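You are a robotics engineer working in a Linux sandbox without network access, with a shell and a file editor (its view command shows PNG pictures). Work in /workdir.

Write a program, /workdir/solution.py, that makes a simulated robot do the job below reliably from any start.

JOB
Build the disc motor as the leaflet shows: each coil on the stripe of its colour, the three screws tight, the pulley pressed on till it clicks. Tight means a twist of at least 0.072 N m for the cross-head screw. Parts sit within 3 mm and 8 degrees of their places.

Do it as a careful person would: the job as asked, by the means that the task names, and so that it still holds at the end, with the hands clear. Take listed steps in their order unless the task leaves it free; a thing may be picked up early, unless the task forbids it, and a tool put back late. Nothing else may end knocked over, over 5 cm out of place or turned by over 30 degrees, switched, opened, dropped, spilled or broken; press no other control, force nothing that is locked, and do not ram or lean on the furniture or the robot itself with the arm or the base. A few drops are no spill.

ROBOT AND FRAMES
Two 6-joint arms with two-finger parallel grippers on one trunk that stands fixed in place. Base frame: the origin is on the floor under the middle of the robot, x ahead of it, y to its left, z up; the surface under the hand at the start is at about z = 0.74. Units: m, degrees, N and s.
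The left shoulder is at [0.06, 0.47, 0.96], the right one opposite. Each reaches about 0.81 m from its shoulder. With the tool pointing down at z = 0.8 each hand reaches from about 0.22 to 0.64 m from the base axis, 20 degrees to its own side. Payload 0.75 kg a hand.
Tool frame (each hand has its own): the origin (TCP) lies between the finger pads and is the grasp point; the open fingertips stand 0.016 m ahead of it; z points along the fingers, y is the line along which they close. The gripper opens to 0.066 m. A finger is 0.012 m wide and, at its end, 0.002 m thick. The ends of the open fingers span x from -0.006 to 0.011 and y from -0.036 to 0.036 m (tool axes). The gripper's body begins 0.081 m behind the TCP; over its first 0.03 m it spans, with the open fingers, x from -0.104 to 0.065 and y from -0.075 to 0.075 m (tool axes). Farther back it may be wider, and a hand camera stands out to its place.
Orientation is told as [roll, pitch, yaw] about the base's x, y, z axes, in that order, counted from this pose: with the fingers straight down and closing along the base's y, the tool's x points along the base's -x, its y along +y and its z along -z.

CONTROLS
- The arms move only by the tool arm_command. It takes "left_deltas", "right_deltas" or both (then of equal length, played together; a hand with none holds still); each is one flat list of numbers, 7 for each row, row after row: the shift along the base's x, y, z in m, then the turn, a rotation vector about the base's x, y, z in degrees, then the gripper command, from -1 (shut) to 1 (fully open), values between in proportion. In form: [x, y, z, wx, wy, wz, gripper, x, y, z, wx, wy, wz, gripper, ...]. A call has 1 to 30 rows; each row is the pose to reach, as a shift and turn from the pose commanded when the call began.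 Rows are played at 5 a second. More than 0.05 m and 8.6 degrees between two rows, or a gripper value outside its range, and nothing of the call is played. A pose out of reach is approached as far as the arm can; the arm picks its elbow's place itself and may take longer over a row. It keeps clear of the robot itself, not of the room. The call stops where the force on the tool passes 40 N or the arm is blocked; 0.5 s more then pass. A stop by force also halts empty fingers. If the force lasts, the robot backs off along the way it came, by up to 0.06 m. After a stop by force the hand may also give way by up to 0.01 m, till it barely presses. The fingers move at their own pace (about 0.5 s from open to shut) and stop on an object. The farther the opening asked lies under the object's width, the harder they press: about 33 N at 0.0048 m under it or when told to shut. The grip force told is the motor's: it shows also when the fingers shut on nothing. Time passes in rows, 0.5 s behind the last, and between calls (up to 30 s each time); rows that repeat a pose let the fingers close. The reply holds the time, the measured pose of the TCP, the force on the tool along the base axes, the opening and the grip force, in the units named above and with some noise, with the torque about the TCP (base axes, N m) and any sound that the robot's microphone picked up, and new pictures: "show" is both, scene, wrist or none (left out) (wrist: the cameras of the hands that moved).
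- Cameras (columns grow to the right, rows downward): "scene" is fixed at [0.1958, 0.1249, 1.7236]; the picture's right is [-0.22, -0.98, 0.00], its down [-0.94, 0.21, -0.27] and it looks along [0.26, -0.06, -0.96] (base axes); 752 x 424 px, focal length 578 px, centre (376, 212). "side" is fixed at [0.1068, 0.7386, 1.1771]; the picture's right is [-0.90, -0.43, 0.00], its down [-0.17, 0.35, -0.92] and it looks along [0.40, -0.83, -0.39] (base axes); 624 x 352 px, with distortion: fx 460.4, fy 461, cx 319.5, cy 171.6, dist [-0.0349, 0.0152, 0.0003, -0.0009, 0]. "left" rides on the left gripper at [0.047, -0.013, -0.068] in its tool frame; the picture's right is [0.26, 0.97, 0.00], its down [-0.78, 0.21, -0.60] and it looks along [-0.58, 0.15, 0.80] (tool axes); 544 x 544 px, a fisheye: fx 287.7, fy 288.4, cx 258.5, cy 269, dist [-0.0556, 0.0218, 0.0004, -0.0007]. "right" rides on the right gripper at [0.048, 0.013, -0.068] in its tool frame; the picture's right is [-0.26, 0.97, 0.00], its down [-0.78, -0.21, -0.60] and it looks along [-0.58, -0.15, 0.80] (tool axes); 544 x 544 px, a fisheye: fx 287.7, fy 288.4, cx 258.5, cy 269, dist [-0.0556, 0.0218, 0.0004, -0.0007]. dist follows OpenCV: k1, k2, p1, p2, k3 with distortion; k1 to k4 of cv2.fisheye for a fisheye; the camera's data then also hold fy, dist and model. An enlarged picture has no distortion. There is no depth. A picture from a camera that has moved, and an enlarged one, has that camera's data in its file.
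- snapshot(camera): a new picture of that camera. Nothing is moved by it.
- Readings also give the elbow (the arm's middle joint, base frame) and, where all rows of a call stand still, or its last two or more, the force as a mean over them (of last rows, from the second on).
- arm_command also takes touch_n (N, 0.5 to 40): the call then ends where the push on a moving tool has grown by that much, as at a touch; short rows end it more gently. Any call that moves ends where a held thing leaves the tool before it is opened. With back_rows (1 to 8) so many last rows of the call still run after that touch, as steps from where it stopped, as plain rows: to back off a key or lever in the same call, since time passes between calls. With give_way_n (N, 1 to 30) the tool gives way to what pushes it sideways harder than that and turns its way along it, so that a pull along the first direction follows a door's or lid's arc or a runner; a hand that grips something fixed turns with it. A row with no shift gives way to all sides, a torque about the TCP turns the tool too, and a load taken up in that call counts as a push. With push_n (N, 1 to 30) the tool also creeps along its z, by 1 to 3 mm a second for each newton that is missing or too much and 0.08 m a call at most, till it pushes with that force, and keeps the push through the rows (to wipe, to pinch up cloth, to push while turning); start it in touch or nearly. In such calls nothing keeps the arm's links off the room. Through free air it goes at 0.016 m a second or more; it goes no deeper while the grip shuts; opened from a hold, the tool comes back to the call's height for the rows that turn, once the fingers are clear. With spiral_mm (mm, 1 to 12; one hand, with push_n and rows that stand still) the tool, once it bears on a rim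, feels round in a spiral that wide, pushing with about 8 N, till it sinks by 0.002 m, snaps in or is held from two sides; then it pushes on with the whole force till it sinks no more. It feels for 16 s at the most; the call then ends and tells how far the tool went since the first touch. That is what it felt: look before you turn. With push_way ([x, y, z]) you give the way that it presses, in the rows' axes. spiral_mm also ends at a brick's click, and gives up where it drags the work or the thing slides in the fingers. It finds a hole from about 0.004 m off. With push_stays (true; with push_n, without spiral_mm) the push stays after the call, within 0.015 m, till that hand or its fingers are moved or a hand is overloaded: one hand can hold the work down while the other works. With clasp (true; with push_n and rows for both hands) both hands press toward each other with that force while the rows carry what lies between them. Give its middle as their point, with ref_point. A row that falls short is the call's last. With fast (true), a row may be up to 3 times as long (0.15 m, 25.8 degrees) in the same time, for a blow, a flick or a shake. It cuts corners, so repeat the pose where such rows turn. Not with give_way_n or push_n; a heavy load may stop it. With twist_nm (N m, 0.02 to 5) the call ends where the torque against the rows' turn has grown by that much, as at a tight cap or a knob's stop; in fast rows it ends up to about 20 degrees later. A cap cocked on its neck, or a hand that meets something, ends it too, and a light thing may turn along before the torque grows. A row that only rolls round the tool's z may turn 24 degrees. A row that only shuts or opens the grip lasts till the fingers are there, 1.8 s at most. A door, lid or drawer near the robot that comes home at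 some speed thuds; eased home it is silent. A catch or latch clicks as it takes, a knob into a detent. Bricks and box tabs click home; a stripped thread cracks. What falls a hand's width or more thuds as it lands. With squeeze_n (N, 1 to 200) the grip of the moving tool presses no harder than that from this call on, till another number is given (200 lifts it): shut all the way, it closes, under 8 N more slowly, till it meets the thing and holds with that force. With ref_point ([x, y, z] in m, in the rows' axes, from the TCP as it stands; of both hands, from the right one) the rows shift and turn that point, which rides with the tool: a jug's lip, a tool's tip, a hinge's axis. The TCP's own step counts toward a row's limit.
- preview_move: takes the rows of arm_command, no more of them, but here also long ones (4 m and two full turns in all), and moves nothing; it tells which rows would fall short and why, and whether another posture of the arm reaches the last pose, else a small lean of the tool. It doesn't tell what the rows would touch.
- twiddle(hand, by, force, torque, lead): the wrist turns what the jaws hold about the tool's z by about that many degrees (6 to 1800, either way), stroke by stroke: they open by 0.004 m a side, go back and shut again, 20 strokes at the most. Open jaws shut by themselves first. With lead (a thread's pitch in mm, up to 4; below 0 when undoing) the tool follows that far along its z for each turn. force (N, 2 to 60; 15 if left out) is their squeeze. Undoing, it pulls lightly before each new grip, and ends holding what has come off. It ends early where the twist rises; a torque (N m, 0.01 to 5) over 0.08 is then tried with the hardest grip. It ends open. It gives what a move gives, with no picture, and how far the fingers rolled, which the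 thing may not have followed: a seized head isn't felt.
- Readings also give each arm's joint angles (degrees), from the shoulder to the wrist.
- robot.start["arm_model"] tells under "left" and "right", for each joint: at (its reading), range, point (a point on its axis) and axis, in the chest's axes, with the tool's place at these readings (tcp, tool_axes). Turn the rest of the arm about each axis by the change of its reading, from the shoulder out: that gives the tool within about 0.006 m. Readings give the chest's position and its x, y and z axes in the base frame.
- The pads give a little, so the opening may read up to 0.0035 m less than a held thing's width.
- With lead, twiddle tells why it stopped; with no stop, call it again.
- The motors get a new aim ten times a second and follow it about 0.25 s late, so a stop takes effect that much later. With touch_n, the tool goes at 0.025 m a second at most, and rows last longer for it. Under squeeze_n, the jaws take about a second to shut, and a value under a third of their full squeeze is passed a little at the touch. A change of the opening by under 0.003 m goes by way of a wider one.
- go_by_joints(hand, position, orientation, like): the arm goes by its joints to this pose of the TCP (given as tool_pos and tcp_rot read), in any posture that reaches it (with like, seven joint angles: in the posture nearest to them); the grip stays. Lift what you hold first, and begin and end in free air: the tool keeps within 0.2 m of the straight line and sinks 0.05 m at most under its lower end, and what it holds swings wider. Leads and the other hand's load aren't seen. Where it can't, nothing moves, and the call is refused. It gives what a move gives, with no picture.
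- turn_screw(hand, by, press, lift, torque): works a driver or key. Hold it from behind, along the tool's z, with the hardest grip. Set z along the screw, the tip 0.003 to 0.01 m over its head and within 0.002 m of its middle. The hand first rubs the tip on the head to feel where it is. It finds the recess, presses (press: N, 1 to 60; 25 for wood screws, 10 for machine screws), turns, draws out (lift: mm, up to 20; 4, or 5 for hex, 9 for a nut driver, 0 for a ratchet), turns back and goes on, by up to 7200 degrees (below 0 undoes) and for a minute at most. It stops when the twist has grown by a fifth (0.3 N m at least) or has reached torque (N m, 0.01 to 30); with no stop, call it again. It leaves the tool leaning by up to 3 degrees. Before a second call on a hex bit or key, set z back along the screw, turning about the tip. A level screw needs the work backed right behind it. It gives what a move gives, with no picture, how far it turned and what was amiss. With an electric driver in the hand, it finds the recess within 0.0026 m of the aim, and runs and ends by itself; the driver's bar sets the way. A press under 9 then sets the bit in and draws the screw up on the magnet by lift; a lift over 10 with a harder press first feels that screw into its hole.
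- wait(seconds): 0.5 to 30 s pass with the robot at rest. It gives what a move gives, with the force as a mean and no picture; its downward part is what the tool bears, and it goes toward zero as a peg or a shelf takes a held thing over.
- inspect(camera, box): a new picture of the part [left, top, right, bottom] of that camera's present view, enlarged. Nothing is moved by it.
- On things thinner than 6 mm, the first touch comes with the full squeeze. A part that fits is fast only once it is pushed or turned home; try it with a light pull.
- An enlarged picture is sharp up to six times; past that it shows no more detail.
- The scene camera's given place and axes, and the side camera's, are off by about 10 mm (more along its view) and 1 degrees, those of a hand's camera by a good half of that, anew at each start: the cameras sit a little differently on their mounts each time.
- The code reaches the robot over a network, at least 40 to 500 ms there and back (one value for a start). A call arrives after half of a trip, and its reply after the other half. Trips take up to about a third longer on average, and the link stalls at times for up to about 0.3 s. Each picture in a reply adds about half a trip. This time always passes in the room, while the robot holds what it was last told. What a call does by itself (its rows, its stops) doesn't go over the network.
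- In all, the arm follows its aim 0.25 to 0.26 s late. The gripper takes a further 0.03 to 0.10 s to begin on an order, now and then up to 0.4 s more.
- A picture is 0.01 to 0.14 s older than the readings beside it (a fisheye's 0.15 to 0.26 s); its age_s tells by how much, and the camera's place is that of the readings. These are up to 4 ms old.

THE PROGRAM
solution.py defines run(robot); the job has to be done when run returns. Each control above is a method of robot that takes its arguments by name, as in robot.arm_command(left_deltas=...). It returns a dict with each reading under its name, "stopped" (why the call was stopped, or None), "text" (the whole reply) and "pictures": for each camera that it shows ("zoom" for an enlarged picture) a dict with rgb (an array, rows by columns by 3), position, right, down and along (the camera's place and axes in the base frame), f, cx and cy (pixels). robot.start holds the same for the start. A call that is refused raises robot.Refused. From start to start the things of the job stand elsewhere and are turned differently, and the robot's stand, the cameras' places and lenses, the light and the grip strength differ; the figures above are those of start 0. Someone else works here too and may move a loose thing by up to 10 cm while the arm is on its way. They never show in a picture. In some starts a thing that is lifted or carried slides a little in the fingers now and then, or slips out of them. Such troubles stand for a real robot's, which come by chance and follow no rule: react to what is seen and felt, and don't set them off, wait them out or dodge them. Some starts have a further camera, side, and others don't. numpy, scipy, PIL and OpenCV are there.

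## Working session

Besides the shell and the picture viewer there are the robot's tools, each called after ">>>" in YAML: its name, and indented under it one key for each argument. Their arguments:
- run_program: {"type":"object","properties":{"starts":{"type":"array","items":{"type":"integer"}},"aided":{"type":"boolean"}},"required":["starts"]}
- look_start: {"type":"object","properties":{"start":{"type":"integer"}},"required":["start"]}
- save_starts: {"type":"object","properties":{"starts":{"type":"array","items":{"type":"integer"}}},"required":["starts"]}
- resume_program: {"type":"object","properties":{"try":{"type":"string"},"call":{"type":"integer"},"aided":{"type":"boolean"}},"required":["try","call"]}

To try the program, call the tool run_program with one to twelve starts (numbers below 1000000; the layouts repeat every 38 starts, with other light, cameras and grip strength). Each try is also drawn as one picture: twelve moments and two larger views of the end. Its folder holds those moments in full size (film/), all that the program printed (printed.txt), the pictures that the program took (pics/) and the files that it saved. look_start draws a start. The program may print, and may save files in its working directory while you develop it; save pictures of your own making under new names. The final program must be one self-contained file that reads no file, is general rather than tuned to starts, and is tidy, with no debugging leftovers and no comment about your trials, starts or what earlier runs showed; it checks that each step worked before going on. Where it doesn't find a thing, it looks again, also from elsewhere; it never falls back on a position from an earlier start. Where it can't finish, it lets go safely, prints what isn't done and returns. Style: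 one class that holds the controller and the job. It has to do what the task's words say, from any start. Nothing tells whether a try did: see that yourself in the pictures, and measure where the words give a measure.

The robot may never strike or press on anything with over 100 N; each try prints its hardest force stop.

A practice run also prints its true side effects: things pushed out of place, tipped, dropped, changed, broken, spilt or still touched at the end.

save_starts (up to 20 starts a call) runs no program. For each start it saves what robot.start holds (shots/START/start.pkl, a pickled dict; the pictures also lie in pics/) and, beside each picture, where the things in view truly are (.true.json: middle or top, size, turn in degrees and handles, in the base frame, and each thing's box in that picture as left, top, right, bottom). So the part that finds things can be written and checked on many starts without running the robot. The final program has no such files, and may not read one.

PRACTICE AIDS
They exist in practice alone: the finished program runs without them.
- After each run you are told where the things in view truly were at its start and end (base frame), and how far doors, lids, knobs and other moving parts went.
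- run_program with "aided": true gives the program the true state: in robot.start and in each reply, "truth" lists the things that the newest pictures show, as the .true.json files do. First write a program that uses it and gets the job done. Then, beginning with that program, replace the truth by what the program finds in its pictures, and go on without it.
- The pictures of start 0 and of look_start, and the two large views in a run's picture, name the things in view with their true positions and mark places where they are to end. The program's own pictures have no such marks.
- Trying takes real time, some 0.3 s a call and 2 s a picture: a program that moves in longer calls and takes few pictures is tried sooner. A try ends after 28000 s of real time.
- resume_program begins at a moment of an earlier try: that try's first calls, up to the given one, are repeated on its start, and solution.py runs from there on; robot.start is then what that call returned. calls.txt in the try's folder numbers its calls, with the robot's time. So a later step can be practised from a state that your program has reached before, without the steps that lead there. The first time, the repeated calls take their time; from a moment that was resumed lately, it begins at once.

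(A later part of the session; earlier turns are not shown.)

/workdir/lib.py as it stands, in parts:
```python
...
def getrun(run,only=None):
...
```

```bash
cd /workdir && for s in 1 22 2; do echo == $s; cut -c1-260 runs/031_start$s/notes.txt | tail -n 45; done
```

```text
== 1
49 t124      settle [1.96 1.86 2.2 ] [0.31 0.   2.06] [ 0.12 -0.    0.84] [1. 1. 1.]
49 t124  over True [1.11 0.61 4.25] [-0.07 -0.14  0.24]
50 t125    dip [ 0.54 -0.34 -1.41] [-5.6 -4.8 -1.5]
51 t126    dip [ 0.61 -0.22 -2.29] [-1.4 -1.8  1.3]
56 t132  slot 0.63 379 [-0.68  0.61  0.25] [-0.05  0.17  0.63]
56 t132  slot 0.63 372 [-1.03  0.84  0.61] [-0.05  0.17  0.63]
56 t132 CHECKPOINT 
56 t132 PLAN screw right 0.02 [-164. -138.   10.] tilt 0 w 9.2 [ 34. -62. 119.  -4.  34.  -8.] [ 34. -48.  78.  -4.  61.   1.] the screw at 240 degrees
58 t138 examine 2 screw right 0.81 166 [ 0.9   1.02 -1.84] [0. 0. 1.]
59 t141  at grip [-0.2   0.95  0.62] [ 0.01 -0.09  0.01]
60 t142  gap 8.2 9.2 22.0
61 t144  gap 8.1 9.2
62 t144  hold 0.86 144 [-1.02 -0.63  0.58  1.86  0.59  0.4 ]
64 t149  hold 0.83 147 [-0.08  0.04 -0.18 -0.02 -0.09 -0.38]
65 t149  work 0.7 0.72 578 [ 0.02  0.25 -0.17 -0.17 -0.05  0.05] [ 0.24  0.14 -0.32]
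65 t149  lug 0.56 178 [ 0.15  0.09 -0.38]
67 t153      settle [1.5  0.47 1.04] [0.47 0.   1.19] [-0.01 -0.    2.46] [1. 1. 1.]
68 t154      settle [-1.7  -1.69 -1.66] [0.42 0.   1.85] [-0.17  0.    0.94] [1.9 1.  1. ]
68 t154  over True [0.57 0.76 4.09] [-0.11  0.07  0.16]
69 t155    dip [-1.27 -1.18 -1.95] [-5.7 -3.9 -2.3]
70 t157    dip [-1.12 -1.2  -2.06] [-5.7 -4.3  0.7]
70 t157  bias [ 0.28  0.25 -0.81]
72 t158  hold 0.82 148 [ 0.11 -0.02  0.08 -0.08  0.14  0.05]
73 t158  work 0.7 0.72 585 [ 0.01  0.4  -0.08 -0.18 -0.05  0.03] [ 0.07  0.36 -0.45]
73 t158  lug 0.58 167 [ 0.17  0.08 -0.4 ]
74 t161      settle [ 0.95  1.89 -5.7 ] [1.01 0.   3.53] [1.46 0.84 0.67] [1. 1. 1.]
75 t162      settle [1.08 0.09 0.66] [0.54 0.   0.75] [ 0.01 -0.    2.39] [1. 1. 1.]
76 t164      settle [-1.46 -1.42 -1.42] [0.33 0.   1.58] [1.4  0.   1.23] [1.9 1.  1. ]
76 t164  over True [1.59 1.06 4.49] [-0.66  0.54  0.07]
77 t165    dip [ 0.1   0.06 -3.63] [ 1.3  0.7 -2.4]
78 t166    low [ 0.41 -0.01  7.56] [-4.9 -2.6 -3. ]
79 t166  hold 0.78 124 [ 0.43 -0.02 -0.29  0.06  1.59 -0.12]
79 t166  in 7.85 0.46 3.76
84 t173  lug 0.3 264 [ 0.02 -0.42 -0.29]
84 t173  head 0.88 143 [1.42 0.97 0.62] [ 0.18  0.48 -0.48]
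84 t173 CHECKPOINT in
84 t173 fan right 0 150 300 1.08
86 t181  work 0.74 0.73 620 [ 0.   -0.24  0.47  0.07 -0.43 -0.1 ] [ 0.02 -0.01  0.05]
87 t181  lug 0.31 297 [-0.13 -0.15 -0.22]
87 t181  head 0.82 140 [2.03 1.07 1.25] [ 0.   -0.24  0.47]
87 t181 screw 0 2.03 5.83 5.83 0
88 t184  at head [-0.52 -0.78  0.42]
91 t190  stroke 300 8.1 21.7 -0.07 [-0.54 -0.95  0.64]
95 t196  lug 0.34 272 [-0.81 -0.63 -0.35]
95 t196  head 0.25 138 [3.82 0.03 2.32] [ 0.   -0.24  0.47]
== 22
112 t278  at head [0.43 0.57 0.31]
113 t283  stroke 140 7.6 32.5 0.05 [0.63 0.58 0.41]
115 t286  lug 0.25 251 [ 1.03 -0.62 -0.52]
115 t286  head 0.71 140 [-0.45  0.46  0.72] [-0.08 -0.3   0.19]
115 t286 screw 5 -0.45 -10.34 -43.89 0
116 t288      settle [-1.2  -0.53 -0.86] [0.58 0.   1.04] [ 0.  0. -0.] [1. 1. 1.]
117 t290      settle [-1.2  -0.53 -0.85] [0.36 0.   1.04] [-0.   -0.    1.05] [1.  1.  1.3]
117 t290  at head [ 0.01 -0.04  0.32]
118 t293  stroke 140 7.6 33.1 0.01 [-0.1   0.87  0.31]
120 t297  lug 0.23 236 [-0.16 -1.03 -0.45]
120 t297  head 0.7 139 [-0.44  1.28  1.47] [-0.08 -0.3   0.19]
120 t297 screw 6 -0.44 26.45 36.79 0
121 t299      settle [-1.32 -1.44 -0.4 ] [0.78 0.   1.66] [0.02 0.58 0.56] [1. 1. 1.]
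122 t301      settle [-1.38 -0.61 -0.2 ] [0.6  0.   1.44] [-0.    0.32  0.27] [1.9 1.  1. ]
122 t301  at head [0.81 1.16 0.1 ]
123 t304  stroke 140 8.0 32.9 -0.11 [0.52 0.12 0.22]
125 t308  lug 0.27 254 [ 1.64 -0.55 -0.45]
125 t308  head 0.69 140 [-1.23  0.3   0.6 ] [-0.08 -0.3   0.19]
125 t308 screw 7 -1.23 -21.39 42.16 0
125 t308  at head [0.3  0.02 0.52]
126 t312  stroke 140 7.8 33.2 0.04 [0.69 1.13 0.71]
128 t315  lug 0.25 236 [ 0.04 -0.94 -0.4 ]
128 t315  head 0.7 140 [-1.18  1.07  1.18] [-0.08 -0.3   0.19]
128 t315 screw 8 -1.18 19.91 41.3 0
129 t317      settle [-0.43 -1.34 -0.61] [1.05 0.   0.75] [ 0.44 -0.    1.15] [1. 1. 1.]
129 t317  at head [-0.92  0.84  0.21]
130 t321  stroke 140 7.7 33.0 0.03 [0.05 1.11 0.4 ]
132 t324  lug 0.26 229 [-0.27 -0.55 -0.35]
132 t324  head 0.69 139 [-1.19  1.3   1.13] [-0.08 -0.3   0.19]
132 t324 screw 9 -1.19 -32.83 37.26 0
133 t327      settle [-1.13 -1.9  -1.17] [1.28 0.   1.43] [ 0.56 -0.    0.07] [1. 1. 1.]
134 t328      settle [-0.92 -1.62 -0.97] [1.11 0.   1.18] [ 0.15 -0.    0.64] [1.  1.  1.3]
134 t328  at head [0.01 0.86 0.09]
135 t332  stroke 140 7.8 32.7 0.01 [-0.12  0.34  0.1 ]
137 t335  lug 0.29 243 [ 0.35 -0.32 -0.3 ]
137 t335  head 0.71 140 [-1.78  0.7   0.97] [-0.08 -0.3   0.19]
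137 t335 screw 10 -1.78 12.65 -44.52 0
137 t335  at head [-0.14  0.33  0.3 ]
138 t339  stroke 140 7.7 32.8 -0.04 [0.32 0.42 0.29]
140 t343  lug 0.28 239 [ 0.27 -0.71 -0.49]
140 t343  head 0.7 140 [-2.29  1.04  0.94] [-0.08 -0.3   0.19]
140 t343 screw 11 -2.29 -42.65 34.71 0
140 t343  at head [0.62 0.3  0.7 ]
141 t347  stroke 140 7.5 32.7 -0.11 [0.82 0.21 0.79]
143 t350  lug 0.25 248 [ 1.18 -0.52 -0.55]
== 2
119 t230 screw 7 -0.4 37.83 37.21 0
120 t231      settle [-0.81  1.09  0.  ] [1.36 0.   0.22] [ 0.02  0.   -0.  ] [1. 1. 1.]
120 t231  at head [ 1.11 -0.83  0.22]
121 t234  stroke 140 8.1 20.1 -0.03 [ 0.65 -1.29  0.01]
123 t237  lug 0.33 245 [ 0.25  0.38 -0.21]
123 t237  head 0.85 140 [-0.82  0.66  1.07] [-0.57  0.74 -0.03]
123 t237 screw 8 -0.82 -8.4 43.77 0
124 t239      settle [-1.01  1.37  0.01] [1.7  0.   0.09] [ 0.23 -0.   -0.  ] [1. 1. 1.]
125 t240      settle [-1.01  0.86 -0.94] [1.29 0.   0.32] [ 0.32  1.39 -0.  ] [1.9 1.  1. ]
125 t240  at head [ 0.62 -0.18  0.02]
126 t243  stroke 140 8.3 19.4 0.04 [ 1.22 -0.95  0.01]
128 t246  lug 0.31 252 [ 0.24  1.02 -0.45]
128 t246  head 0.83 139 [-1.2   1.08  1.24] [-0.57  0.74 -0.03]
128 t246 screw 9 -1.2 31.59 39.99 0
129 t247      settle [-1.69  0.62 -0.67] [1.51 0.   0.78] [ 0.04 -0.    1.  ] [1. 1. 1.]
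130 t249      settle [-0.87  1.18  0.  ] [1.47 0.   0.43] [ 0.66  0.   -0.  ] [1.9 1.  1. ]
130 t249  at head [ 0.74 -0.05  0.23]
131 t252  stroke 140 8.0 20.1 -0.04 [ 1.02 -1.05 -0.18]
133 t254  lug 0.33 248 [ 0.18  1.13 -0.42]
133 t254  head 0.82 139 [-1.66  1.27  1.02] [-0.57  0.74 -0.03]
133 t254 screw 10 -1.66 -21.0 37.41 0
134 t256      settle [-0.99  1.34  0.01] [1.66 0.   0.51] [ 0.21 -0.   -0.  ] [1. 1. 1.]
134 t256  at head [ 0.88 -0.74  0.22]
135 t259  stroke 140 7.8 20.3 0.03 [ 1.34 -1.01  0.22]
137 t262  lug 0.31 244 [ 0.52  0.81 -0.2 ]
137 t262  head 0.82 140 [-1.91  0.93  0.81] [-0.57  0.74 -0.03]
137 t262 screw 11 -1.91 24.39 -44.61 0
138 t263      settle [-1.93  0.25 -0.95] [1.36 0.   1.1 ] [-0.18 -0.    1.06] [1. 1. 1.]
139 t264      settle [-0.85  1.15  0.  ] [1.43 0.   0.28] [ 0.72  0.   -0.  ] [1.9 1.  1. ]
139 t264  at head [ 0.34 -0.38  0.22]
140 t268  stroke 140 7.9 19.7 0.04 [ 0.56 -0.38  0.42]
142 t270  lug 0.33 225 [-0.58  0.26 -0.2 ]
142 t270  head 0.74 139 [-1.56  1.01  2.04] [-0.57  0.74 -0.03]
142 t270 screw 12 -1.56 -30.16 35.45 0
143 t272      settle [-0.42  0.57  0.  ] [0.71 0.   0.25] [ 0.08 -0.    0.  ] [1. 1. 1.]
144 t273      settle [-0.65  0.33 -1.01] [0.65 0.   0.13] [ 0.39  1.55 -0.  ] [1.9 1.  1. ]
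144 t273  at head [0.37 0.23 0.03]
145 t276  stroke 140 8.0 19.7 -0.01 [ 0.99 -0.96  0.01]
147 t279  lug 0.33 250 [ 0.57  0.84 -0.48]
147 t279  head 0.8 140 [-2.24  0.62  1.85] [-0.57  0.74 -0.03]
147 t279 screw 13 -2.24 17.79 -42.05 0
148 t281      settle [-0.96  1.31  0.01] [1.62 0.   0.35] [ 0.24  0.   -0.  ] [1. 1. 1.]
148 t281  at head [ 1.18 -0.64  0.42]
149 t284  stroke 140 7.9 19.6 0.02 [ 1.4  -0.42  0.52]
151 t287  lug 0.31 244 [ 0.44  0.74 -0.39]
```

```bash
cd /workdir && cat src/q_put.py
```

```text
    # ------------------------------------------------------------------------------------------------ putting

    def frame(self):
        """What the hand takes its bearings from: the base, with the plate once that is on."""
        plate = [placed(PLATE.shape, spun(0, UP * 60)) for thing in self.things if thing.fitted and thing.kind is PLATE]
        return joined(base_shape(self.stripes), *plate)

    def fitted_faces(self, base, without=None):
        """The faces of the other parts that are in, when the base is seen at this pose."""
        faces = [apply(t.at, t.kind.shape.faces) for t in self.things if t.fitted and t is not without and t.kind is not PLATE]
        return apply(base @ inv(self.base), np.concatenate([np.zeros((0, 3, 3))] + faces))

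    def covered(self, view, base):
        """The view with the parts that are in, and the one in the hand, among what hides the frame in it."""
        held = [apply(view.tool @ view.arm.hold, view.arm.held.kind.shape.faces)] if view.arm.held else []
        return view_with(view, screens=np.concatenate([view.screens, self.fitted_faces(base)] + held))

    def sight_work(self, arm, *close):
        """Where the base is, as this hand sees it from where it stands."""
        view = self.look(arm)
        rough = fit(joined(self.frame(), fixtures_shape()), self.base, [self.covered(view, self.base)], firmness(3, 0.7), (5, 2.5), 900)
        found = fit(self.frame(), rough.at, [self.covered(v, rough.at) for v in (view, *close)], firmness(1, 0.3), (2, 1.1), 700)
        self.note(' work', rough.score, found.score, found.count, offset(found.at, self.base) * DEG, offset(found.at, rough.at)[:3])
        return found.at

    def enter(self, arm, seat, entry):
        """One try at getting the held part into the mouth of its seat, which lies entry higher; tells how deep it got."""
        kind = arm.held.kind
        point, mouth = apply(arm.hold, UP * kind.foot), apply(seat, UP * (kind.foot + entry))
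        goal = shifted(seat, UP * (entry + 4)) @ inv(arm.hold)
        off = offset(goal, tool_of(arm))
        if np.linalg.norm(off[:3]) > 6 or np.linalg.norm(off[3:]) * kind.radius > 0.6:
            self.glide(arm, goal)
        good = self.settle(arm, point, mouth - UP * 0.5, 0.55, (2, 7))
        self.note(' over', good, apply(tool_of(arm), point) - mouth, offset(tool_of(arm), goal)[3:] * 57.3)
        for aim in (4, 6.5):
            miss = self.dip(arm, point, mouth - UP * aim) - UP * aim
            self.note('   dip', miss, np.array(self.reply[arm.hand + '_wrist_force']))
            if -miss[2] > min(2.5, entry / 2):
                break
        return -miss[2]

    def lower(self, arm, seat, until):
        """Takes the held part down along its seat's axis till it is so high over it, or goes no further."""
        point, foot = apply(arm.hold, UP * arm.held.kind.foot), apply(seat, UP * arm.held.kind.foot)
        height, stalls = apply(tool_of(arm), point)[2] - foot[2], 0
        while height > until and stalls < 2:
            target = foot + UP * max(until - 2 - 2 * stalls, height - 6)
            self.step(arm, np.linalg.solve(self.rates(arm, point), target - apply(tool_of(arm), point)), free=False)
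            before, height = height, apply(tool_of(arm), point)[2] - foot[2]
            stalls += before - height < 1
            self.note('   low', apply(tool_of(arm), point) - foot, np.array(self.reply[arm.hand + '_wrist_force']))

    def release(self, arm):
        """Eases off, lets go of the part, and draws the hand back."""
        thing, gap = arm.held, arm.gap
        self.step(arm, np.zeros(3), free=False)
        arm.held = None
        self.grip(arm, gap + 3.5, gap + 7)
        back = self.backed(arm, tool_of(arm), 35)
        self.glide(arm, back, 18)
        self.grip(arm, self.widest(arm, back, self.obstacles([thing]), gap + 7))

    def sight_lug(self, view, slot, base, screw):
        """Where the base is, going by the plate's arm at a screw's slot in a close view; the screw hides some of it."""
        view = view_with(view, screens=np.r_[view.screens, apply(screw, SCREW.shape.faces)])
        guesses = [shifted(base @ slot.seat, (x, y, 0)) for x, y in product((-2, 0, 2), repeat=2)]
        found = best_fit(POST_TOP, guesses, [view], firmness((1.5, 1.5, 0.4), 0.3), (1.5, 1, 0.7), 400)
        self.note(' lug', found.score, found.count, (found.at - base @ slot.seat)[:3, 3])
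        return shifted(base, (found.at - base @ slot.seat)[:3, 3]) if found.score > 0.45 else base

    def insert(self, arm, end):
        """Brings the held part into its slot, measuring anew for each try; gives the base's pose if it went in. The depth at
        which a screw stalls beside its hole tells how far along the camera's sight that was misjudged."""
        slot, kind, bias = end.slot, arm.held.kind, np.zeros(3)
        self.travel(arm, shifted(end.seat, UP * (slot.entry + slot.hover)) @ inv(arm.hold))
        for peck in range(14):
            close = self.sight_hold(arm)
            base = self.sight_work(arm, close)
            if kind is SCREW:
                base = self.sight_lug(close, slot, base, close.tool @ arm.hold)
            seat = shifted(lined_up(kind, base @ slot.seat, tool_of(arm) @ arm.hold), bias)
            depth = self.enter(arm, shifted(seat, polar(0.45 * math.sqrt(max(peck - 1, 0)), 137.5 * peck)), slot.entry)
            if slot.entry <= 5 and (depth > 0.3 * slot.entry or peck > 2):
                return base
            if depth > 2.5:
                self.lower(arm, seat, slot.until)
                self.sight_hold(arm, np.r_[apply(base, self.frame().faces), self.fitted_faces(base)])
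                height, aside, turned = misfit(kind, tool_of(arm) @ arm.hold, seat)
                self.note(' in', height, aside, turned)
                if height < slot.entry - 2.5 and aside < 4 and turned < 12:
                    return base
            elif kind is SCREW:
                sight = seat[:3, 3] + UP * 5.9 - close.at[:3, 3]
                bias = sight / -sight[2] * np.clip(-bias[2] + 0.6 * (depth - 0.7), -2.5, 2.5)
                self.note(' bias', bias)
            self.glide(arm, shifted(tool_of(arm), UP * (slot.entry + 7 - misfit(kind, tool_of(arm) @ arm.hold, seat)[0])))
        return None

    def sight_screw(self, arm, slot, base, height):
        """Looks closely at a screw that is up to some height over its slot; gives the base's pose and the head's fit."""
        view = self.look(arm, apply(base @ slot.seat, UP * 8), 24)
        if arm.held:
            view.screens = np.r_[view.screens, apply(view.tool @ arm.hold, arm.held.kind.shape.faces)]
        base = self.sight_lug(view, slot, base, shifted(base @ slot.seat, UP * height / 2))
        guesses = [shifted(base @ slot.seat, UP * h) for h in np.arange(0, height + 1, 1.5)]
        found = best_fit(head_shape(), guesses, [view], firmness((0.3, 0.3, 1), 1), (1.5, 1, 0.6), 300)
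        found.view = view
        self.note(' head', found.score, found.count, np.array(misfit(SCREW, found.at, base @ slot.seat)), offset(base, self.base)[:3])
        return base, found

    def sight_slot(self, arm, slot, base, height):
        """Looks closely at a part that is up to some height over its slot; gives the base's pose and the part's fit. It is
        taken to be askew only where that explains the picture clearly better."""
        kind, seat = slot.kind, base @ slot.seat
        if kind is SCREW:
            return self.sight_screw(arm, slot, base, height)
        view = self.look(arm, seat[:3, 3] + UP * min(kind.top, 8), kind.radius + 16)
        covered = self.covered(view, base)
        covered.screens = np.r_[covered.screens, apply(seat, kind.shape.faces)[:0 if kind is PLATE else None]]
        base = fit(self.frame(), base, [covered], firmness(1.5, 0.2), (2.5, 1.4, 0.8), 500).at
        seat = base @ slot.seat
        frame = base_shape() if kind is PLATE else self.frame()
        view.screens = np.r_[view.screens, apply(base, frame.faces), self.fitted_faces(base, slot.thing)]
        guesses = [shifted(seat, UP * h) @ spun(spin) for h in np.arange(0, height + 1, 1.5)
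                   for spin in ((0, 15, 30) if kind is ROTOR else (0,))]
        square, askew = (best_fit(kind.shape, guesses, [view], firm, (2.5, 1.5, 0.9), 300)
                         for firm in (firmness((0.4, 0.4, 1.5), (0.3, 0.3, 5)), firmness((1, 1, 1.5), (3, 3, 5))))
        for found in (square, askew):
            self.note(' slot', found.score, found.count, np.array(misfit(kind, found.at, seat)), offset(base, self.base)[:3])
        return base, askew if askew.score > square.score + 0.1 else square

    def check(self, arm, thing, slot, base):
        """Sees whether a part that was let go in its slot sits right, and takes note of where it is."""
        base, found = self.sight_slot(arm, slot, base, slot.entry + 1)
        height, aside, turned = misfit(thing.kind, found.at, base @ slot.seat)
        thing.at = self.base @ inv(base) @ found.at
        if found.score < 0.3:
            self.lose(thing, thing.at)
        elif height < {SCREW.name: 7.5, PULLEY.name: 13}.get(thing.kind.name, 1.8) and aside < 2.2 and turned < 6:
            slot.thing, thing.fitted = thing, True

    def set_down(self, arm, end):
        thing = arm.held
        self.travel(arm, shifted(end.tool, UP * 14))
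        self.glide(arm, shifted(end.tool, -UP * 2.5), 7, free=False)
        if tool_of(arm)[2, 3] > end.tool[2, 3] + 1.5:
            self.dip(arm, np.zeros(3), end.tool[:3, 3] - UP * 2)
        thing.at, thing.relays, thing.views = settled(self.base, thing.kind, end.seat), thing.relays + 1, []
        self.release(arm)

    def put_aside(self, arm):
        """Sets the held part down on a free spot, or else back where it came from."""
        thing = arm.held
        slots = [slot for step in self.steps for slot in step if slot.kind is thing.kind]
        end = self.ending(self.stagings(thing, slots, arm)(arm, arm.hold), arm.gap, self.obstacles([thing]))
        self.set_down(arm, end if end.cost < math.inf else Record(seat=thing.at, tool=shifted(thing.at, UP) @ inv(arm.hold)))

    def deliver(self, plan):
        """Takes the part that has been picked up to the best of the plan's endings for the way in which it is held."""
        arm, thing = plan.arm, plan.thing
        self.sight_hold(arm)
        end = self.ending(plan.endings(arm, arm.hold), arm.gap, self.obstacles([thing]))
        if end.cost == math.inf:
            raise RuntimeError("the %s sits badly in the fingers" % thing.kind.name)
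        if end.slot is None:
            return self.set_down(arm, end)
        base = self.insert(arm, end)
        if base is None:
            raise RuntimeError("%s won't go in" % end.slot.name)
        thing.at, thing.views = self.base @ inv(base) @ tool_of(arm) @ arm.hold, []
        self.release(arm)
        self.check(arm, thing, end.slot, base)
```

```bash
cd /workdir && cat lib.py sh.py && cat > v/q1.py <<'E'
exec(open('/workdir/lib.py').read())
for r in ['031_start22','031_start2','031_start1']:
    R=getrun(r,[])
    print(r)
    last=None
    for n,name,k,rep,aims in R.calls:
        T=[(t['name'][:12],t['centre'],t['yaw']) for t in rep.get('truth',[]) if ('head screw' in t['name'] and t['centre'][2]>0.79) or 'plate' in t['name']]
        if T and T!=last: print(n,name,T); last=T
E
python3 v/q1.py
```

```text
import os
os.environ.setdefault('OMP_NUM_THREADS','1'); os.environ.setdefault('OPENBLAS_NUM_THREADS','1')
import glob,json,pickle,sys,time
_s=''.join(open(_f).read() for _f in sorted(glob.glob('/workdir/src/[a-y]_*.py'))); open('/workdir/v/all.py','w').write(_s); exec(compile(_s,'/workdir/v/all.py','exec'))
np.set_printoptions(precision=2,suppress=True,linewidth=170)
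def load(path,white=(100,105,108)):
    path=path[:-4] if path.endswith('.png') else path
    c=json.load(open(path+'.json')); c['rgb']=cv2.imread(path+'.png')[...,::-1]
    v=make_view(c,np.array(white,float)); v.raw=c['rgb']; return v
def draw(v,shape,at,img=None,sc=1,gamma=1):
    if img is None: img=cv2.resize(((getattr(v,'raw',v.rgb)[...,::-1]/255.)**gamma*255).astype('u1'),None,fx=sc,fy=sc,interpolation=cv2.INTER_CUBIC)
    t=trace(shape,at,v,3,1500)
    if t:
      for p,s in zip(t.pixels,pulls(t,at,1.)[0].max(1)):
        cv2.circle(img,tuple((((p+.5)*sc-.5)*16).astype(int)),10,(0,255,0) if s>0.3 else (255,0,255),-1,cv2.LINE_AA,4)
    return img
def crop(v,shape,at,size=300,half=None,gamma=.7,centre=None):
    p=project(v,apply(at,shape.ends[:,0])); c=(p.max(0)+p.min(0))/2 if centre is None else project(v,centre); h=half or max(20,(p.max(0)-p.min(0)).max()*.7)
    sc=size/2/h; M=np.array([[sc,0,size/2-c[0]*sc],[0,sc,size/2-c[1]*sc]])
    img=cv2.warpAffine(((getattr(v,'raw',v.rgb)[...,::-1]/255.)**gamma*255).astype('u1'),M,(size,size),flags=cv2.INTER_CUBIC)
    t=trace(shape,at,v,3,500)
    if t:
      for q,s in zip(t.pixels,pulls(t,at,1.)[0].max(1)):
        cv2.circle(img,tuple(((M@np.r_[q,1])*16).astype(int)),9,(0,255,0) if s>0.3 else (255,0,255),-1,cv2.LINE_AA,4)
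    return img
def tile(ims,cols,path='/workdir/v/a.png',labels=None):
    ims=[i.copy() for i in ims]
    for i,l in zip(ims,labels or []): cv2.putText(i,str(l),(3,14),0,.45,(0,255,255),1,cv2.LINE_AA)
    ims+=[np.zeros_like(ims[0])]*(-len(ims)%cols)
    cv2.imwrite(path,np.vstack([np.hstack(ims[i:i+cols]) for i in range(0,len(ims),cols)]))
DEG=np.array([1,1,1,57.296,57.296,57.296])
def bundle(build,p,fixed,groups,searches=(8,5,3,3),firm=firmness(20,10),wd=0.3):
    """groups: list of [views, pose]; fits the dimensions p"""
    names=[k for k in p if k not in fixed]; p=dict(p); n=len(names); poses=[g[1] for g in groups]
    for srch in searches:
        s=build(p); poses=[fit(s,a,g[0],firm,(srch,),600,g[1]).at for a,g in zip(poses,groups)]
        D=[(build({**p,k:p[k]+0.01}).ends-s.ends)/0.01 for k in names]
        N=n+6*len(groups); x=np.zeros(N); T=[]
        for i,(g,a) in enumerate(zip(groups,poses)):
            for v in g[0]:
                t=trace(s,a,v,srch,600)
                if not t: continue
                S=slopes(t,a); J=np.zeros((len(S),N)); J[:,n+6*i:n+6*i+6]=S
                for j,d in enumerate(D): J[:,j]=(((d[t.edge,0]*(1-t.share[:,None])+d[t.edge,1]*t.share[:,None])@a[:3,:3].T)*S[:,:3]).sum(1)
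                T.append((t,J))
        for sp in np.geomspace(srch/2,0.8,8):
            H=np.zeros((N,N)); H[:n,:n]=np.eye(n)*wd; H[n:,n:]=np.kron(np.eye(len(groups)),firm); g=-H@x
            for t,J in T:
                m=t.found-(J@x)[:,None]; pu=t.strength*np.exp(-.5*(m/sp)**2); to=pu.sum(1); W=J.T/(to+.15)/sp**2
                H+=W*to@J; g+=W@(pu*m).sum(1)
            x+=np.linalg.solve(H,g)
        for j,k in enumerate(names): p[k]+=x[j]
        poses=[nudge(a,x[n+6*i:n+6*i+6]) for i,a in enumerate(poses)]
    sd=np.sqrt(np.diag(np.linalg.inv(H)))
    print(' '.join(f'{k}={p[k]:.2f}({sd[j]:.2f})' for j,k in enumerate(names)))
    return p,poses

ALLKINDS={k.name:k for k in KIT}
class Unpick(pickle.Unpickler):
    def persistent_load(self,p): return ALLKINDS[p[1]] if p[0]=='kind' else cv2.imdecode(np.frombuffer(p[1],'u1'),1).astype(np.float32)
def state(run,n):
    run=sorted(glob.glob('/workdir/runs/'+run+'*'),key=len)[0]; d=MotorBuilder.__new__(MotorBuilder); vars(d).update(Unpick(open(run+'/state_%d.pkl'%n,'rb')).load()); d.note=lambda *a:print(*[round(float(x),2) if isinstance(x,(float,np.floating)) else x for x in a]); return d
def getrun(run,only=None):
    run=sorted(glob.glob('/workdir/runs/'+run+'*'),key=len)[0]; L=Record(**Unpick(open(run+'/log.pkl','rb')).load()); L.dir=run
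    files=[f for f in sorted(glob.glob(run+'/pics/*.png'),key=lambda f:int(f.split('/')[-1].split('_')[0])) if '/000_' not in f]
    L.views=[]
    for s,f in zip(L.shots,files[len(files)-len(L.shots):]):
        if only and s['n'] not in only: continue
        v=Record(**s); v.raw=cv2.imread(f)[...,::-1]; v.rgb=cv2.GaussianBlur(v.raw.astype(np.float32),(0,0),.8); v.file=f
        v.arm=[a for a in L.arms if a.hand==s['hand']][0]; L.views.append(v)
    return L
def truth(start):
    T=[]
    for f in sorted(glob.glob(f'/workdir/shots/{start}/pics/*.true.json')):
        J=json.load(open(f))
        for t in (J if isinstance(J,list) else J.get('things',[])):
            if not any(t['name']==u['name'] and t['centre']==u['centre'] for u in T): T.append(t)
    return T
def base_of(start):
    T=truth(start)
    for key,d in (('board',(-30,0)),('plate',(41,-190)),('screwdriver',(-115,-239))):
        for t in T:
            if key in t['name']: return np.array([t['centre'][0]*1000-d[0],t['centre'][1]*1000-d[1],749])
def plot(series,size=(330,260),title=''):
    im=np.full((size[1],size[0],3),255,'u1'); A=np.concatenate([np.c_[x,y] for x,y in series]); lo,hi=A.min(0),A.max(0); hi=np.maximum(hi,lo+1e-6)
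    f=lambda p:((p-lo)/(hi-lo)*(size[0]-50,-(size[1]-45))+(40,size[1]-20))
    for (x,y),c in zip(series,[(200,0,0),(0,0,200),(0,140,0),(0,140,200),(140,0,140),(0,0,0)]*9):
        P=f(np.c_[x,y]).astype(np.int32); cv2.polylines(im,[P],False,c,1,cv2.LINE_AA); [cv2.circle(im,tuple(map(int,p)),2,c,-1) for p in P]
    for t,p in (('%.2f'%lo[0],(35,size[1]-4)),('%.2f'%hi[0],(size[0]-45,size[1]-4)),('%.2f'%lo[1],(0,size[1]-20)),('%.2f'%hi[1],(0,30)),(title,(60,14))): cv2.putText(im,t,p,0,.4,(0,0,0),1,cv2.LINE_AA)
    return im
KINDS=(('red coil', COILS[RED]), ('yellow coil', COILS[YELLOW]), ('blue coil', COILS[BLUE]), ('bearing', BEARING), ('sleeve', SLEEVE),('pulley', PULLEY), ('head screw', SCREW), ('rotor', ROTOR), ('plate', PLATE))
def true_parts(start):
    b=base_of(start); out=[]
    for t in truth(start):
        k=next((k for key,k in KINDS if key in t['name']),None)
        if k: out.append(Record(kind=k,c=np.array(t['centre'])*1000-b,yaw=t['yaw'],tilt=t['tilt']))
    return out
SET=(1,5,8,9,13,14,16,19,21,22)
exec(open('/workdir/lib.py').read())
ks=set()
for a in sys.argv[4:]: ks|=set(range(int(a.split('-')[0]),int(a.split('-')[-1])+1))
L=getrun(sys.argv[1],ks or None); w=int(sys.argv[3]); V=L.views
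tile([cv2.resize(((v.raw[...,::-1]/255.)**.75*255).astype('u1'),(w,w),interpolation=cv2.INTER_AREA) for v in V],int(sys.argv[2]),labels=['%d %s'%(v.n,getattr(v,'why','')) for v in V])
031_start22
1 go_by_joints [('three-armed ', [0.521, -0.41, 0.768], -90.0)]
42 arm_command [('three-armed ', [0.52, -0.41, 0.768], -89.0)]
43 arm_command [('three-armed ', [0.52, -0.41, 0.798], -89.0)]
45 arm_command [('three-armed ', [0.497, -0.22, 0.85], -90.0)]
48 arm_command [('three-armed ', [0.497, -0.221, 0.82], -90.0)]
49 arm_command [('three-armed ', [0.499, -0.219, 0.823], -90.0)]
50 arm_command [('three-armed ', [0.497, -0.219, 0.817], -90.0)]
51 arm_command [('three-armed ', [0.496, -0.22, 0.814], -90.0)]
63 arm_command [('three-armed ', [0.496, -0.22, 0.814], -90.0), ('cross-head s', [0.446, -0.275, 0.84], 8.0)]
66 arm_command [('three-armed ', [0.496, -0.22, 0.814], -90.0), ('cross-head s', [0.446, -0.275, 0.832], 8.0)]
67 arm_command [('three-armed ', [0.496, -0.22, 0.814], -90.0), ('cross-head s', [0.448, -0.274, 0.834], 8.0)]
68 arm_command [('three-armed ', [0.496, -0.22, 0.814], -90.0), ('cross-head s', [0.449, -0.274, 0.832], 8.0)]
69 arm_command [('three-armed ', [0.496, -0.22, 0.814], -90.0), ('cross-head s', [0.448, -0.274, 0.831], 8.0)]
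73 arm_command [('three-armed ', [0.496, -0.22, 0.814], -90.0), ('cross-head s', [0.446, -0.274, 0.825], 8.0)]
74 arm_command [('three-armed ', [0.496, -0.22, 0.814], -90.0), ('cross-head s', [0.448, -0.274, 0.825], 10.0)]
75 arm_command [('three-armed ', [0.496, -0.22, 0.814], -90.0), ('cross-head s', [0.448, -0.275, 0.821], 10.0)]
76 arm_command [('three-armed ', [0.496, -0.22, 0.814], -90.0), ('cross-head s', [0.448, -0.276, 0.819], 10.0)]
78 arm_command [('three-armed ', [0.496, -0.22, 0.814], -90.0), ('cross-head s', [0.448, -0.276, 0.82], 10.0)]
79 arm_command [('three-armed ', [0.496, -0.22, 0.814], -90.0), ('cross-head s', [0.447, -0.275, 0.814], 13.0)]
89 arm_command [('three-armed ', [0.496, -0.221, 0.814], -91.0), ('cross-head s', [0.447, -0.276, 0.814], -124.0)]
90 arm_command [('three-armed ', [0.496, -0.221, 0.814], -91.0), ('cross-head s', [0.447, -0.276, 0.814], 100.0)]
91 arm_command [('three-armed ', [0.496, -0.221, 0.814], -91.0), ('cross-head s', [0.447, -0.276, 0.814], 78.0)]
92 arm_command [('three-armed ', [0.496, -0.221, 0.814], -91.0), ('cross-head s', [0.447, -0.276, 0.813], 78.0)]
97 arm_command [('three-armed ', [0.497, -0.22, 0.814], -90.0), ('cross-head s', [0.448, -0.275, 0.813], -60.0)]
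98 arm_command [('three-armed ', [0.496, -0.221, 0.814], -91.0), ('cross-head s', [0.448, -0.275, 0.813], 161.0)]
99 arm_command [('three-armed ', [0.496, -0.221, 0.814], -91.0), ('cross-head s', [0.448, -0.276, 0.813], 137.0)]
100 arm_command [('three-armed ', [0.496, -0.221, 0.814], -91.0), ('cross-head s', [0.448, -0.276, 0.812], 137.0)]
106 arm_command [('three-armed ', [0.497, -0.22, 0.814], -90.0), ('cross-head s', [0.449, -0.275, 0.812], -2.0)]
110 arm_command [('three-armed ', [0.496, -0.221, 0.814], -91.0), ('cross-head s', [0.447, -0.276, 0.812], -140.0)]
113 arm_command [('three-armed ', [0.497, -0.22, 0.814], -90.0), ('cross-head s', [0.448, -0.275, 0.812], 81.0)]
114 arm_command [('three-armed ', [0.497, -0.22, 0.814], -90.0), ('cross-head s', [0.448, -0.275, 0.811], 81.0)]
118 arm_command [('three-armed ', [0.496, -0.221, 0.814], -91.0), ('cross-head s', [0.447, -0.276, 0.811], -59.0)]
123 arm_command [('three-armed ', [0.497, -0.22, 0.814], -90.0), ('cross-head s', [0.449, -0.275, 0.811], 162.0)]
126 arm_command [('three-armed ', [0.496, -0.221, 0.814], -91.0), ('cross-head s', [0.447, -0.276, 0.811], 23.0)]
130 arm_command [('three-armed ', [0.496, -0.221, 0.814], -91.0), ('cross-head s', [0.447, -0.276, 0.81], -117.0)]
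135 arm_command [('three-armed ', [0.496, -0.221, 0.814], -91.0), ('cross-head s', [0.448, -0.276, 0.81], 104.0)]
136 arm_command [('three-armed ', [0.496, -0.22, 0.814], -91.0), ('cross-head s', [0.448, -0.276, 0.81], 104.0)]
138 arm_command [('three-armed ', [0.496, -0.221, 0.814], -90.0), ('cross-head s', [0.448, -0.276, 0.81], -36.0)]
141 arm_command [('three-armed ', [0.497, -0.22, 0.814], -90.0), ('cross-head s', [0.449, -0.276, 0.809], -175.0)]
031_start2
1 go_by_joints [('three-armed ', [0.521, -0.36, 0.768], -90.0)]
41 arm_command [('three-armed ', [0.522, -0.36, 0.768], -89.0)]
42 arm_command [('three-armed ', [0.522, -0.36, 0.798], -89.0)]
44 arm_command [('three-armed ', [0.498, -0.172, 0.85], -90.0)]
47 arm_command [('three-armed ', [0.497, -0.171, 0.82], -90.0)]
48 arm_command [('three-armed ', [0.499, -0.169, 0.822], -90.0)]
49 arm_command [('three-armed ', [0.497, -0.17, 0.821], -90.0)]
50 arm_command [('three-armed ', [0.499, -0.168, 0.822], -90.0)]
51 arm_command [('three-armed ', [0.498, -0.169, 0.822], -90.0)]
52 arm_command [('three-armed ', [0.497, -0.169, 0.816], -90.0)]
53 arm_command [('three-armed ', [0.496, -0.17, 0.814], -90.0)]
66 arm_command [('three-armed ', [0.496, -0.17, 0.814], -90.0), ('cross-head s', [0.447, -0.227, 0.84], -34.0)]
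69 arm_command [('three-armed ', [0.496, -0.17, 0.814], -90.0), ('cross-head s', [0.448, -0.227, 0.831], -34.0)]
70 arm_command [('three-armed ', [0.496, -0.17, 0.814], -90.0), ('cross-head s', [0.45, -0.224, 0.833], -34.0)]
71 arm_command [('three-armed ', [0.496, -0.17, 0.814], -90.0), ('cross-head s', [0.448, -0.225, 0.831], -34.0)]
72 arm_command [('three-armed ', [0.496, -0.17, 0.814], -90.0), ('cross-head s', [0.449, -0.225, 0.832], -34.0)]
73 arm_command [('three-armed ', [0.496, -0.17, 0.814], -90.0), ('cross-head s', [0.448, -0.226, 0.825], -34.0)]
74 arm_command [('three-armed ', [0.496, -0.17, 0.814], -90.0), ('cross-head s', [0.447, -0.226, 0.821], -33.0)]
75 arm_command [('three-armed ', [0.496, -0.17, 0.814], -90.0), ('cross-head s', [0.448, -0.225, 0.819], -33.0)]
77 arm_command [('three-armed ', [0.496, -0.17, 0.814], -90.0), ('cross-head s', [0.449, -0.225, 0.819], -33.0)]
78 arm_command [('three-armed ', [0.496, -0.17, 0.814], -90.0), ('cross-head s', [0.448, -0.225, 0.814], -33.0)]
86 arm_command [('three-armed ', [0.496, -0.17, 0.814], -90.0), ('cross-head s', [0.447, -0.225, 0.813], -170.0)]
87 arm_command [('three-armed ', [0.496, -0.17, 0.814], -90.0), ('cross-head s', [0.447, -0.225, 0.813], 54.0)]
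88 arm_command [('three-armed ', [0.496, -0.17, 0.814], -90.0), ('cross-head s', [0.447, -0.225, 0.813], 31.0)]
95 arm_command [('three-armed ', [0.496, -0.171, 0.814], -90.0), ('cross-head s', [0.447, -0.225, 0.813], -106.0)]
96 arm_command [('three-armed ', [0.496, -0.17, 0.814], -90.0), ('cross-head s', [0.448, -0.225, 0.812], 118.0)]
97 arm_command [('three-armed ', [0.496, -0.17, 0.814], -90.0), ('cross-head s', [0.447, -0.225, 0.812], 95.0)]
104 arm_command [('three-armed ', [0.496, -0.17, 0.814], -90.0), ('cross-head s', [0.448, -0.225, 0.812], -41.0)]
107 arm_command [('three-armed ', [0.496, -0.17, 0.814], -90.0), ('cross-head s', [0.448, -0.225, 0.812], -180.0)]
110 arm_command [('three-armed ', [0.496, -0.17, 0.814], -90.0), ('cross-head s', [0.448, -0.225, 0.812], 42.0)]
113 arm_command [('three-armed ', [0.496, -0.17, 0.814], -90.0), ('cross-head s', [0.448, -0.225, 0.811], -96.0)]
117 arm_command [('three-armed ', [0.496, -0.17, 0.814], -90.0), ('cross-head s', [0.448, -0.225, 0.811], 125.0)]
118 arm_command [('three-armed ', [0.496, -0.169, 0.814], -90.0), ('cross-head s', [0.448, -0.225, 0.811], 125.0)]
121 arm_command [('three-armed ', [0.496, -0.169, 0.814], -90.0), ('cross-head s', [0.448, -0.225, 0.811], -14.0)]
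126 arm_command [('three-armed ', [0.496, -0.169, 0.814], -90.0), ('cross-head s', [0.449, -0.225, 0.81], -154.0)]
127 arm_command [('three-armed ', [0.496, -0.169, 0.814], -90.0), ('cross-head s', [0.448, -0.225, 0.81], -154.0)]
131 arm_command [('three-armed ', [0.496, -0.169, 0.814], -90.0), ('cross-head s', [0.449, -0.225, 0.81], 66.0)]
132 arm_command [('three-armed ', [0.496, -0.169, 0.814], -90.0), ('cross-head s', [0.448, -0.225, 0.81], 66.0)]
135 arm_command [('three-armed ', [0.496, -0.169, 0.814], -90.0), ('cross-head s', [0.449, -0.225, 0.81], -73.0)]
140 arm_command [('three-armed ', [0.496, -0.17, 0.814], -90.0), ('cross-head s', [0.447, -0.225, 0.81], 148.0)]
141 arm_command [('three-armed ', [0.496, -0.17, 0.814], -90.0), ('cross-head s', [0.447, -0.225, 0.809], 148.0)]
145 arm_command [('three-armed ', [0.496, -0.169, 0.814], -90.0), ('cross-head s', [0.449, -0.225, 0.809], 10.0)]
149 arm_command [('three-armed ', [0.496, -0.169, 0.814], -90.0), ('cross-head s', [0.449, -0.225, 0.809], -40.0)]
031_start1
1 go_by_joints [('three-armed ', [0.521, -0.36, 0.768], -90.0)]
42 arm_command [('three-armed ', [0.521, -0.361, 0.768], -90.0)]
43 arm_command [('three-armed ', [0.521, -0.361, 0.797], -90.0)]
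45 arm_command [('three-armed ', [0.494, -0.17, 0.849], -90.0)]
48 arm_command [('three-armed ', [0.495, -0.171, 0.819], -90.0)]
49 arm_command [('three-armed ', [0.497, -0.17, 0.821], -90.0)]
50 arm_command [('three-armed ', [0.496, -0.17, 0.815], -90.0)]
53 arm_command [('three-armed ', [0.496, -0.17, 0.814], -90.0)]
63 arm_command [('three-armed ', [0.496, -0.17, 0.814], -90.0), ('cross-head s', [0.445, -0.225, 0.838], -179.0)]
66 arm_command [('three-armed ', [0.496, -0.17, 0.814], -90.0), ('cross-head s', [0.446, -0.226, 0.83], -179.0)]
67 arm_command [('three-armed ', [0.496, -0.17, 0.814], -90.0), ('cross-head s', [0.449, -0.224, 0.833], -179.0)]
68 arm_command [('three-armed ', [0.496, -0.17, 0.814], -90.0), ('cross-head s', [0.447, -0.225, 0.831], -179.0)]
69 arm_command [('three-armed ', [0.496, -0.17, 0.814], -90.0), ('cross-head s', [0.445, -0.227, 0.825], -179.0)]
71 arm_command [('three-armed ', [0.496, -0.17, 0.814], -90.0), ('cross-head s', [0.447, -0.227, 0.836], -179.0)]
74 arm_command [('three-armed ', [0.496, -0.17, 0.814], -90.0), ('cross-head s', [0.447, -0.225, 0.831], -179.0)]
75 arm_command [('three-armed ', [0.496, -0.17, 0.814], -90.0), ('cross-head s', [0.45, -0.223, 0.833], -179.0)]
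76 arm_command [('three-armed ', [0.496, -0.17, 0.814], -90.0), ('cross-head s', [0.448, -0.224, 0.831], -179.0)]
77 arm_command [('three-armed ', [0.496, -0.17, 0.814], -90.0), ('cross-head s', [0.447, -0.225, 0.823], -179.0)]
78 arm_command [('three-armed ', [0.496, -0.17, 0.814], -90.0), ('cross-head s', [0.448, -0.225, 0.818], -179.0)]
80 arm_command [('three-armed ', [0.496, -0.17, 0.814], -90.0), ('cross-head s', [0.449, -0.225, 0.819], -179.0)]
81 arm_command [('three-armed ', [0.496, -0.17, 0.814], -90.0), ('cross-head s', [0.448, -0.225, 0.814], -178.0)]
89 arm_command [('three-armed ', [0.496, -0.171, 0.814], -91.0), ('cross-head s', [0.447, -0.226, 0.814], 45.0)]
90 arm_command [('three-armed ', [0.496, -0.171, 0.814], -91.0), ('cross-head s', [0.447, -0.226, 0.813], -91.0)]
91 arm_command [('three-armed ', [0.496, -0.171, 0.814], -91.0), ('cross-head s', [0.447, -0.226, 0.813], -114.0)]
```

```bash
cd /workdir && grep -E "screw [0-9]|stroke|fan" runs/031_start22/notes.txt runs/031_start2/notes.txt | cut -c1-200
```

```text
runs/031_start22/notes.txt:82 t212 fan right 0 150 300 1.07
runs/031_start22/notes.txt:86 t223 screw 0 1.63 10.96 10.96 0
runs/031_start22/notes.txt:91 t236  stroke 300 7.7 33.1 0.03 [-0.32  0.26  0.68]
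runs/031_start22/notes.txt:95 t242 screw 1 1.51 -15.29 -26.25 0
runs/031_start22/notes.txt:99 t251  stroke 300 8.0 32.8 0.05 [0.6  1.21 0.37]
runs/031_start22/notes.txt:103 t258 screw 2 0.83 40.07 -34.64 0
runs/031_start22/notes.txt:106 t266  stroke 140 7.6 33.2 0.03 [0.94 0.35 1.28]
runs/031_start22/notes.txt:108 t269 screw 3 0.02 -3.56 -43.63 0
runs/031_start22/notes.txt:110 t275  stroke 140 7.9 32.3 -0.05 [0.35 0.94 0.39]
runs/031_start22/notes.txt:112 t278 screw 4 0.1 33.55 37.11 0
runs/031_start22/notes.txt:113 t283  stroke 140 7.6 32.5 0.05 [0.63 0.58 0.41]
runs/031_start22/notes.txt:115 t286 screw 5 -0.45 -10.34 -43.89 0
runs/031_start22/notes.txt:118 t293  stroke 140 7.6 33.1 0.01 [-0.1   0.87  0.31]
runs/031_start22/notes.txt:120 t297 screw 6 -0.44 26.45 36.79 0
runs/031_start22/notes.txt:123 t304  stroke 140 8.0 32.9 -0.11 [0.52 0.12 0.22]
runs/031_start22/notes.txt:125 t308 screw 7 -1.23 -21.39 42.16 0
runs/031_start22/notes.txt:126 t312  stroke 140 7.8 33.2 0.04 [0.69 1.13 0.71]
runs/031_start22/notes.txt:128 t315 screw 8 -1.18 19.91 41.3 0
runs/031_start22/notes.txt:130 t321  stroke 140 7.7 33.0 0.03 [0.05 1.11 0.4 ]
runs/031_start22/notes.txt:132 t324 screw 9 -1.19 -32.83 37.26 0
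runs/031_start22/notes.txt:135 t332  stroke 140 7.8 32.7 0.01 [-0.12  0.34  0.1 ]
runs/031_start22/notes.txt:137 t335 screw 10 -1.78 12.65 -44.52 0
runs/031_start22/notes.txt:138 t339  stroke 140 7.7 32.8 -0.04 [0.32 0.42 0.29]
runs/031_start22/notes.txt:140 t343 screw 11 -2.29 -42.65 34.71 0
runs/031_start22/notes.txt:141 t347  stroke 140 7.5 32.7 -0.11 [0.82 0.21 0.79]
runs/031_start2/notes.txt:81 t159 fan right 0 150 300 1.07
runs/031_start2/notes.txt:84 t166 screw 0 2.12 -30.28 -30.28 0
runs/031_start2/notes.txt:88 t174  stroke 300 8.2 20.4 0.03 [-0.16 -1.56 -0.06]
runs/031_start2/notes.txt:92 t180 screw 1 1.88 34.71 -25.02 0
runs/031_start2/notes.txt:97 t189  stroke 300 8.0 20.1 -0.0 [ 0.13 -1.37 -0.07]
runs/031_start2/notes.txt:101 t194 screw 2 1.07 13.22 -21.48 0
runs/031_start2/notes.txt:104 t200  stroke 140 8.1 19.9 0.03 [ 0.42 -1.31 -0.19]
runs/031_start2/notes.txt:106 t203 screw 3 0.67 -39.46 37.32 0
runs/031_start2/notes.txt:107 t207  stroke 140 8.1 20.3 -0.0 [ 0.29 -0.93  0.21]
runs/031_start2/notes.txt:109 t210 screw 4 0.42 8.01 -42.54 0
runs/031_start2/notes.txt:110 t213  stroke 140 8.2 20.1 0.0 [ 0.02 -1.26  0.51]
runs/031_start2/notes.txt:112 t216 screw 5 0.4 43.97 35.96 0
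runs/031_start2/notes.txt:113 t219  stroke 140 7.9 20.5 0.02 [ 0.22 -1.24  0.81]
runs/031_start2/notes.txt:115 t222 screw 6 -0.13 0.62 -43.35 0
runs/031_start2/notes.txt:117 t227  stroke 140 8.4 20.4 -0.05 [ 0.63 -1.18  0.02]
runs/031_start2/notes.txt:119 t230 screw 7 -0.4 37.83 37.21 0
runs/031_start2/notes.txt:121 t234  stroke 140 8.1 20.1 -0.03 [ 0.65 -1.29  0.01]
runs/031_start2/notes.txt:123 t237 screw 8 -0.82 -8.4 43.77 0
runs/031_start2/notes.txt:126 t243  stroke 140 8.3 19.4 0.04 [ 1.22 -0.95  0.01]
runs/031_start2/notes.txt:128 t246 screw 9 -1.2 31.59 39.99 0
runs/031_start2/notes.txt:131 t252  stroke 140 8.0 20.1 -0.04 [ 1.02 -1.05 -0.18]
runs/031_start2/notes.txt:133 t254 screw 10 -1.66 -21.0 37.41 0
runs/031_start2/notes.txt:135 t259  stroke 140 7.8 20.3 0.03 [ 1.34 -1.01  0.22]
runs/031_start2/notes.txt:137 t262 screw 11 -1.91 24.39 -44.61 0
runs/031_start2/notes.txt:140 t268  stroke 140 7.9 19.7 0.04 [ 0.56 -0.38  0.42]
runs/031_start2/notes.txt:142 t270 screw 12 -1.56 -30.16 35.45 0
runs/031_start2/notes.txt:145 t276  stroke 140 8.0 19.7 -0.01 [ 0.99 -0.96  0.01]
runs/031_start2/notes.txt:147 t279 screw 13 -2.24 17.79 -42.05 0
runs/031_start2/notes.txt:149 t284  stroke 140 7.9 19.6 0.02 [ 1.4  -0.42  0.52]
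```

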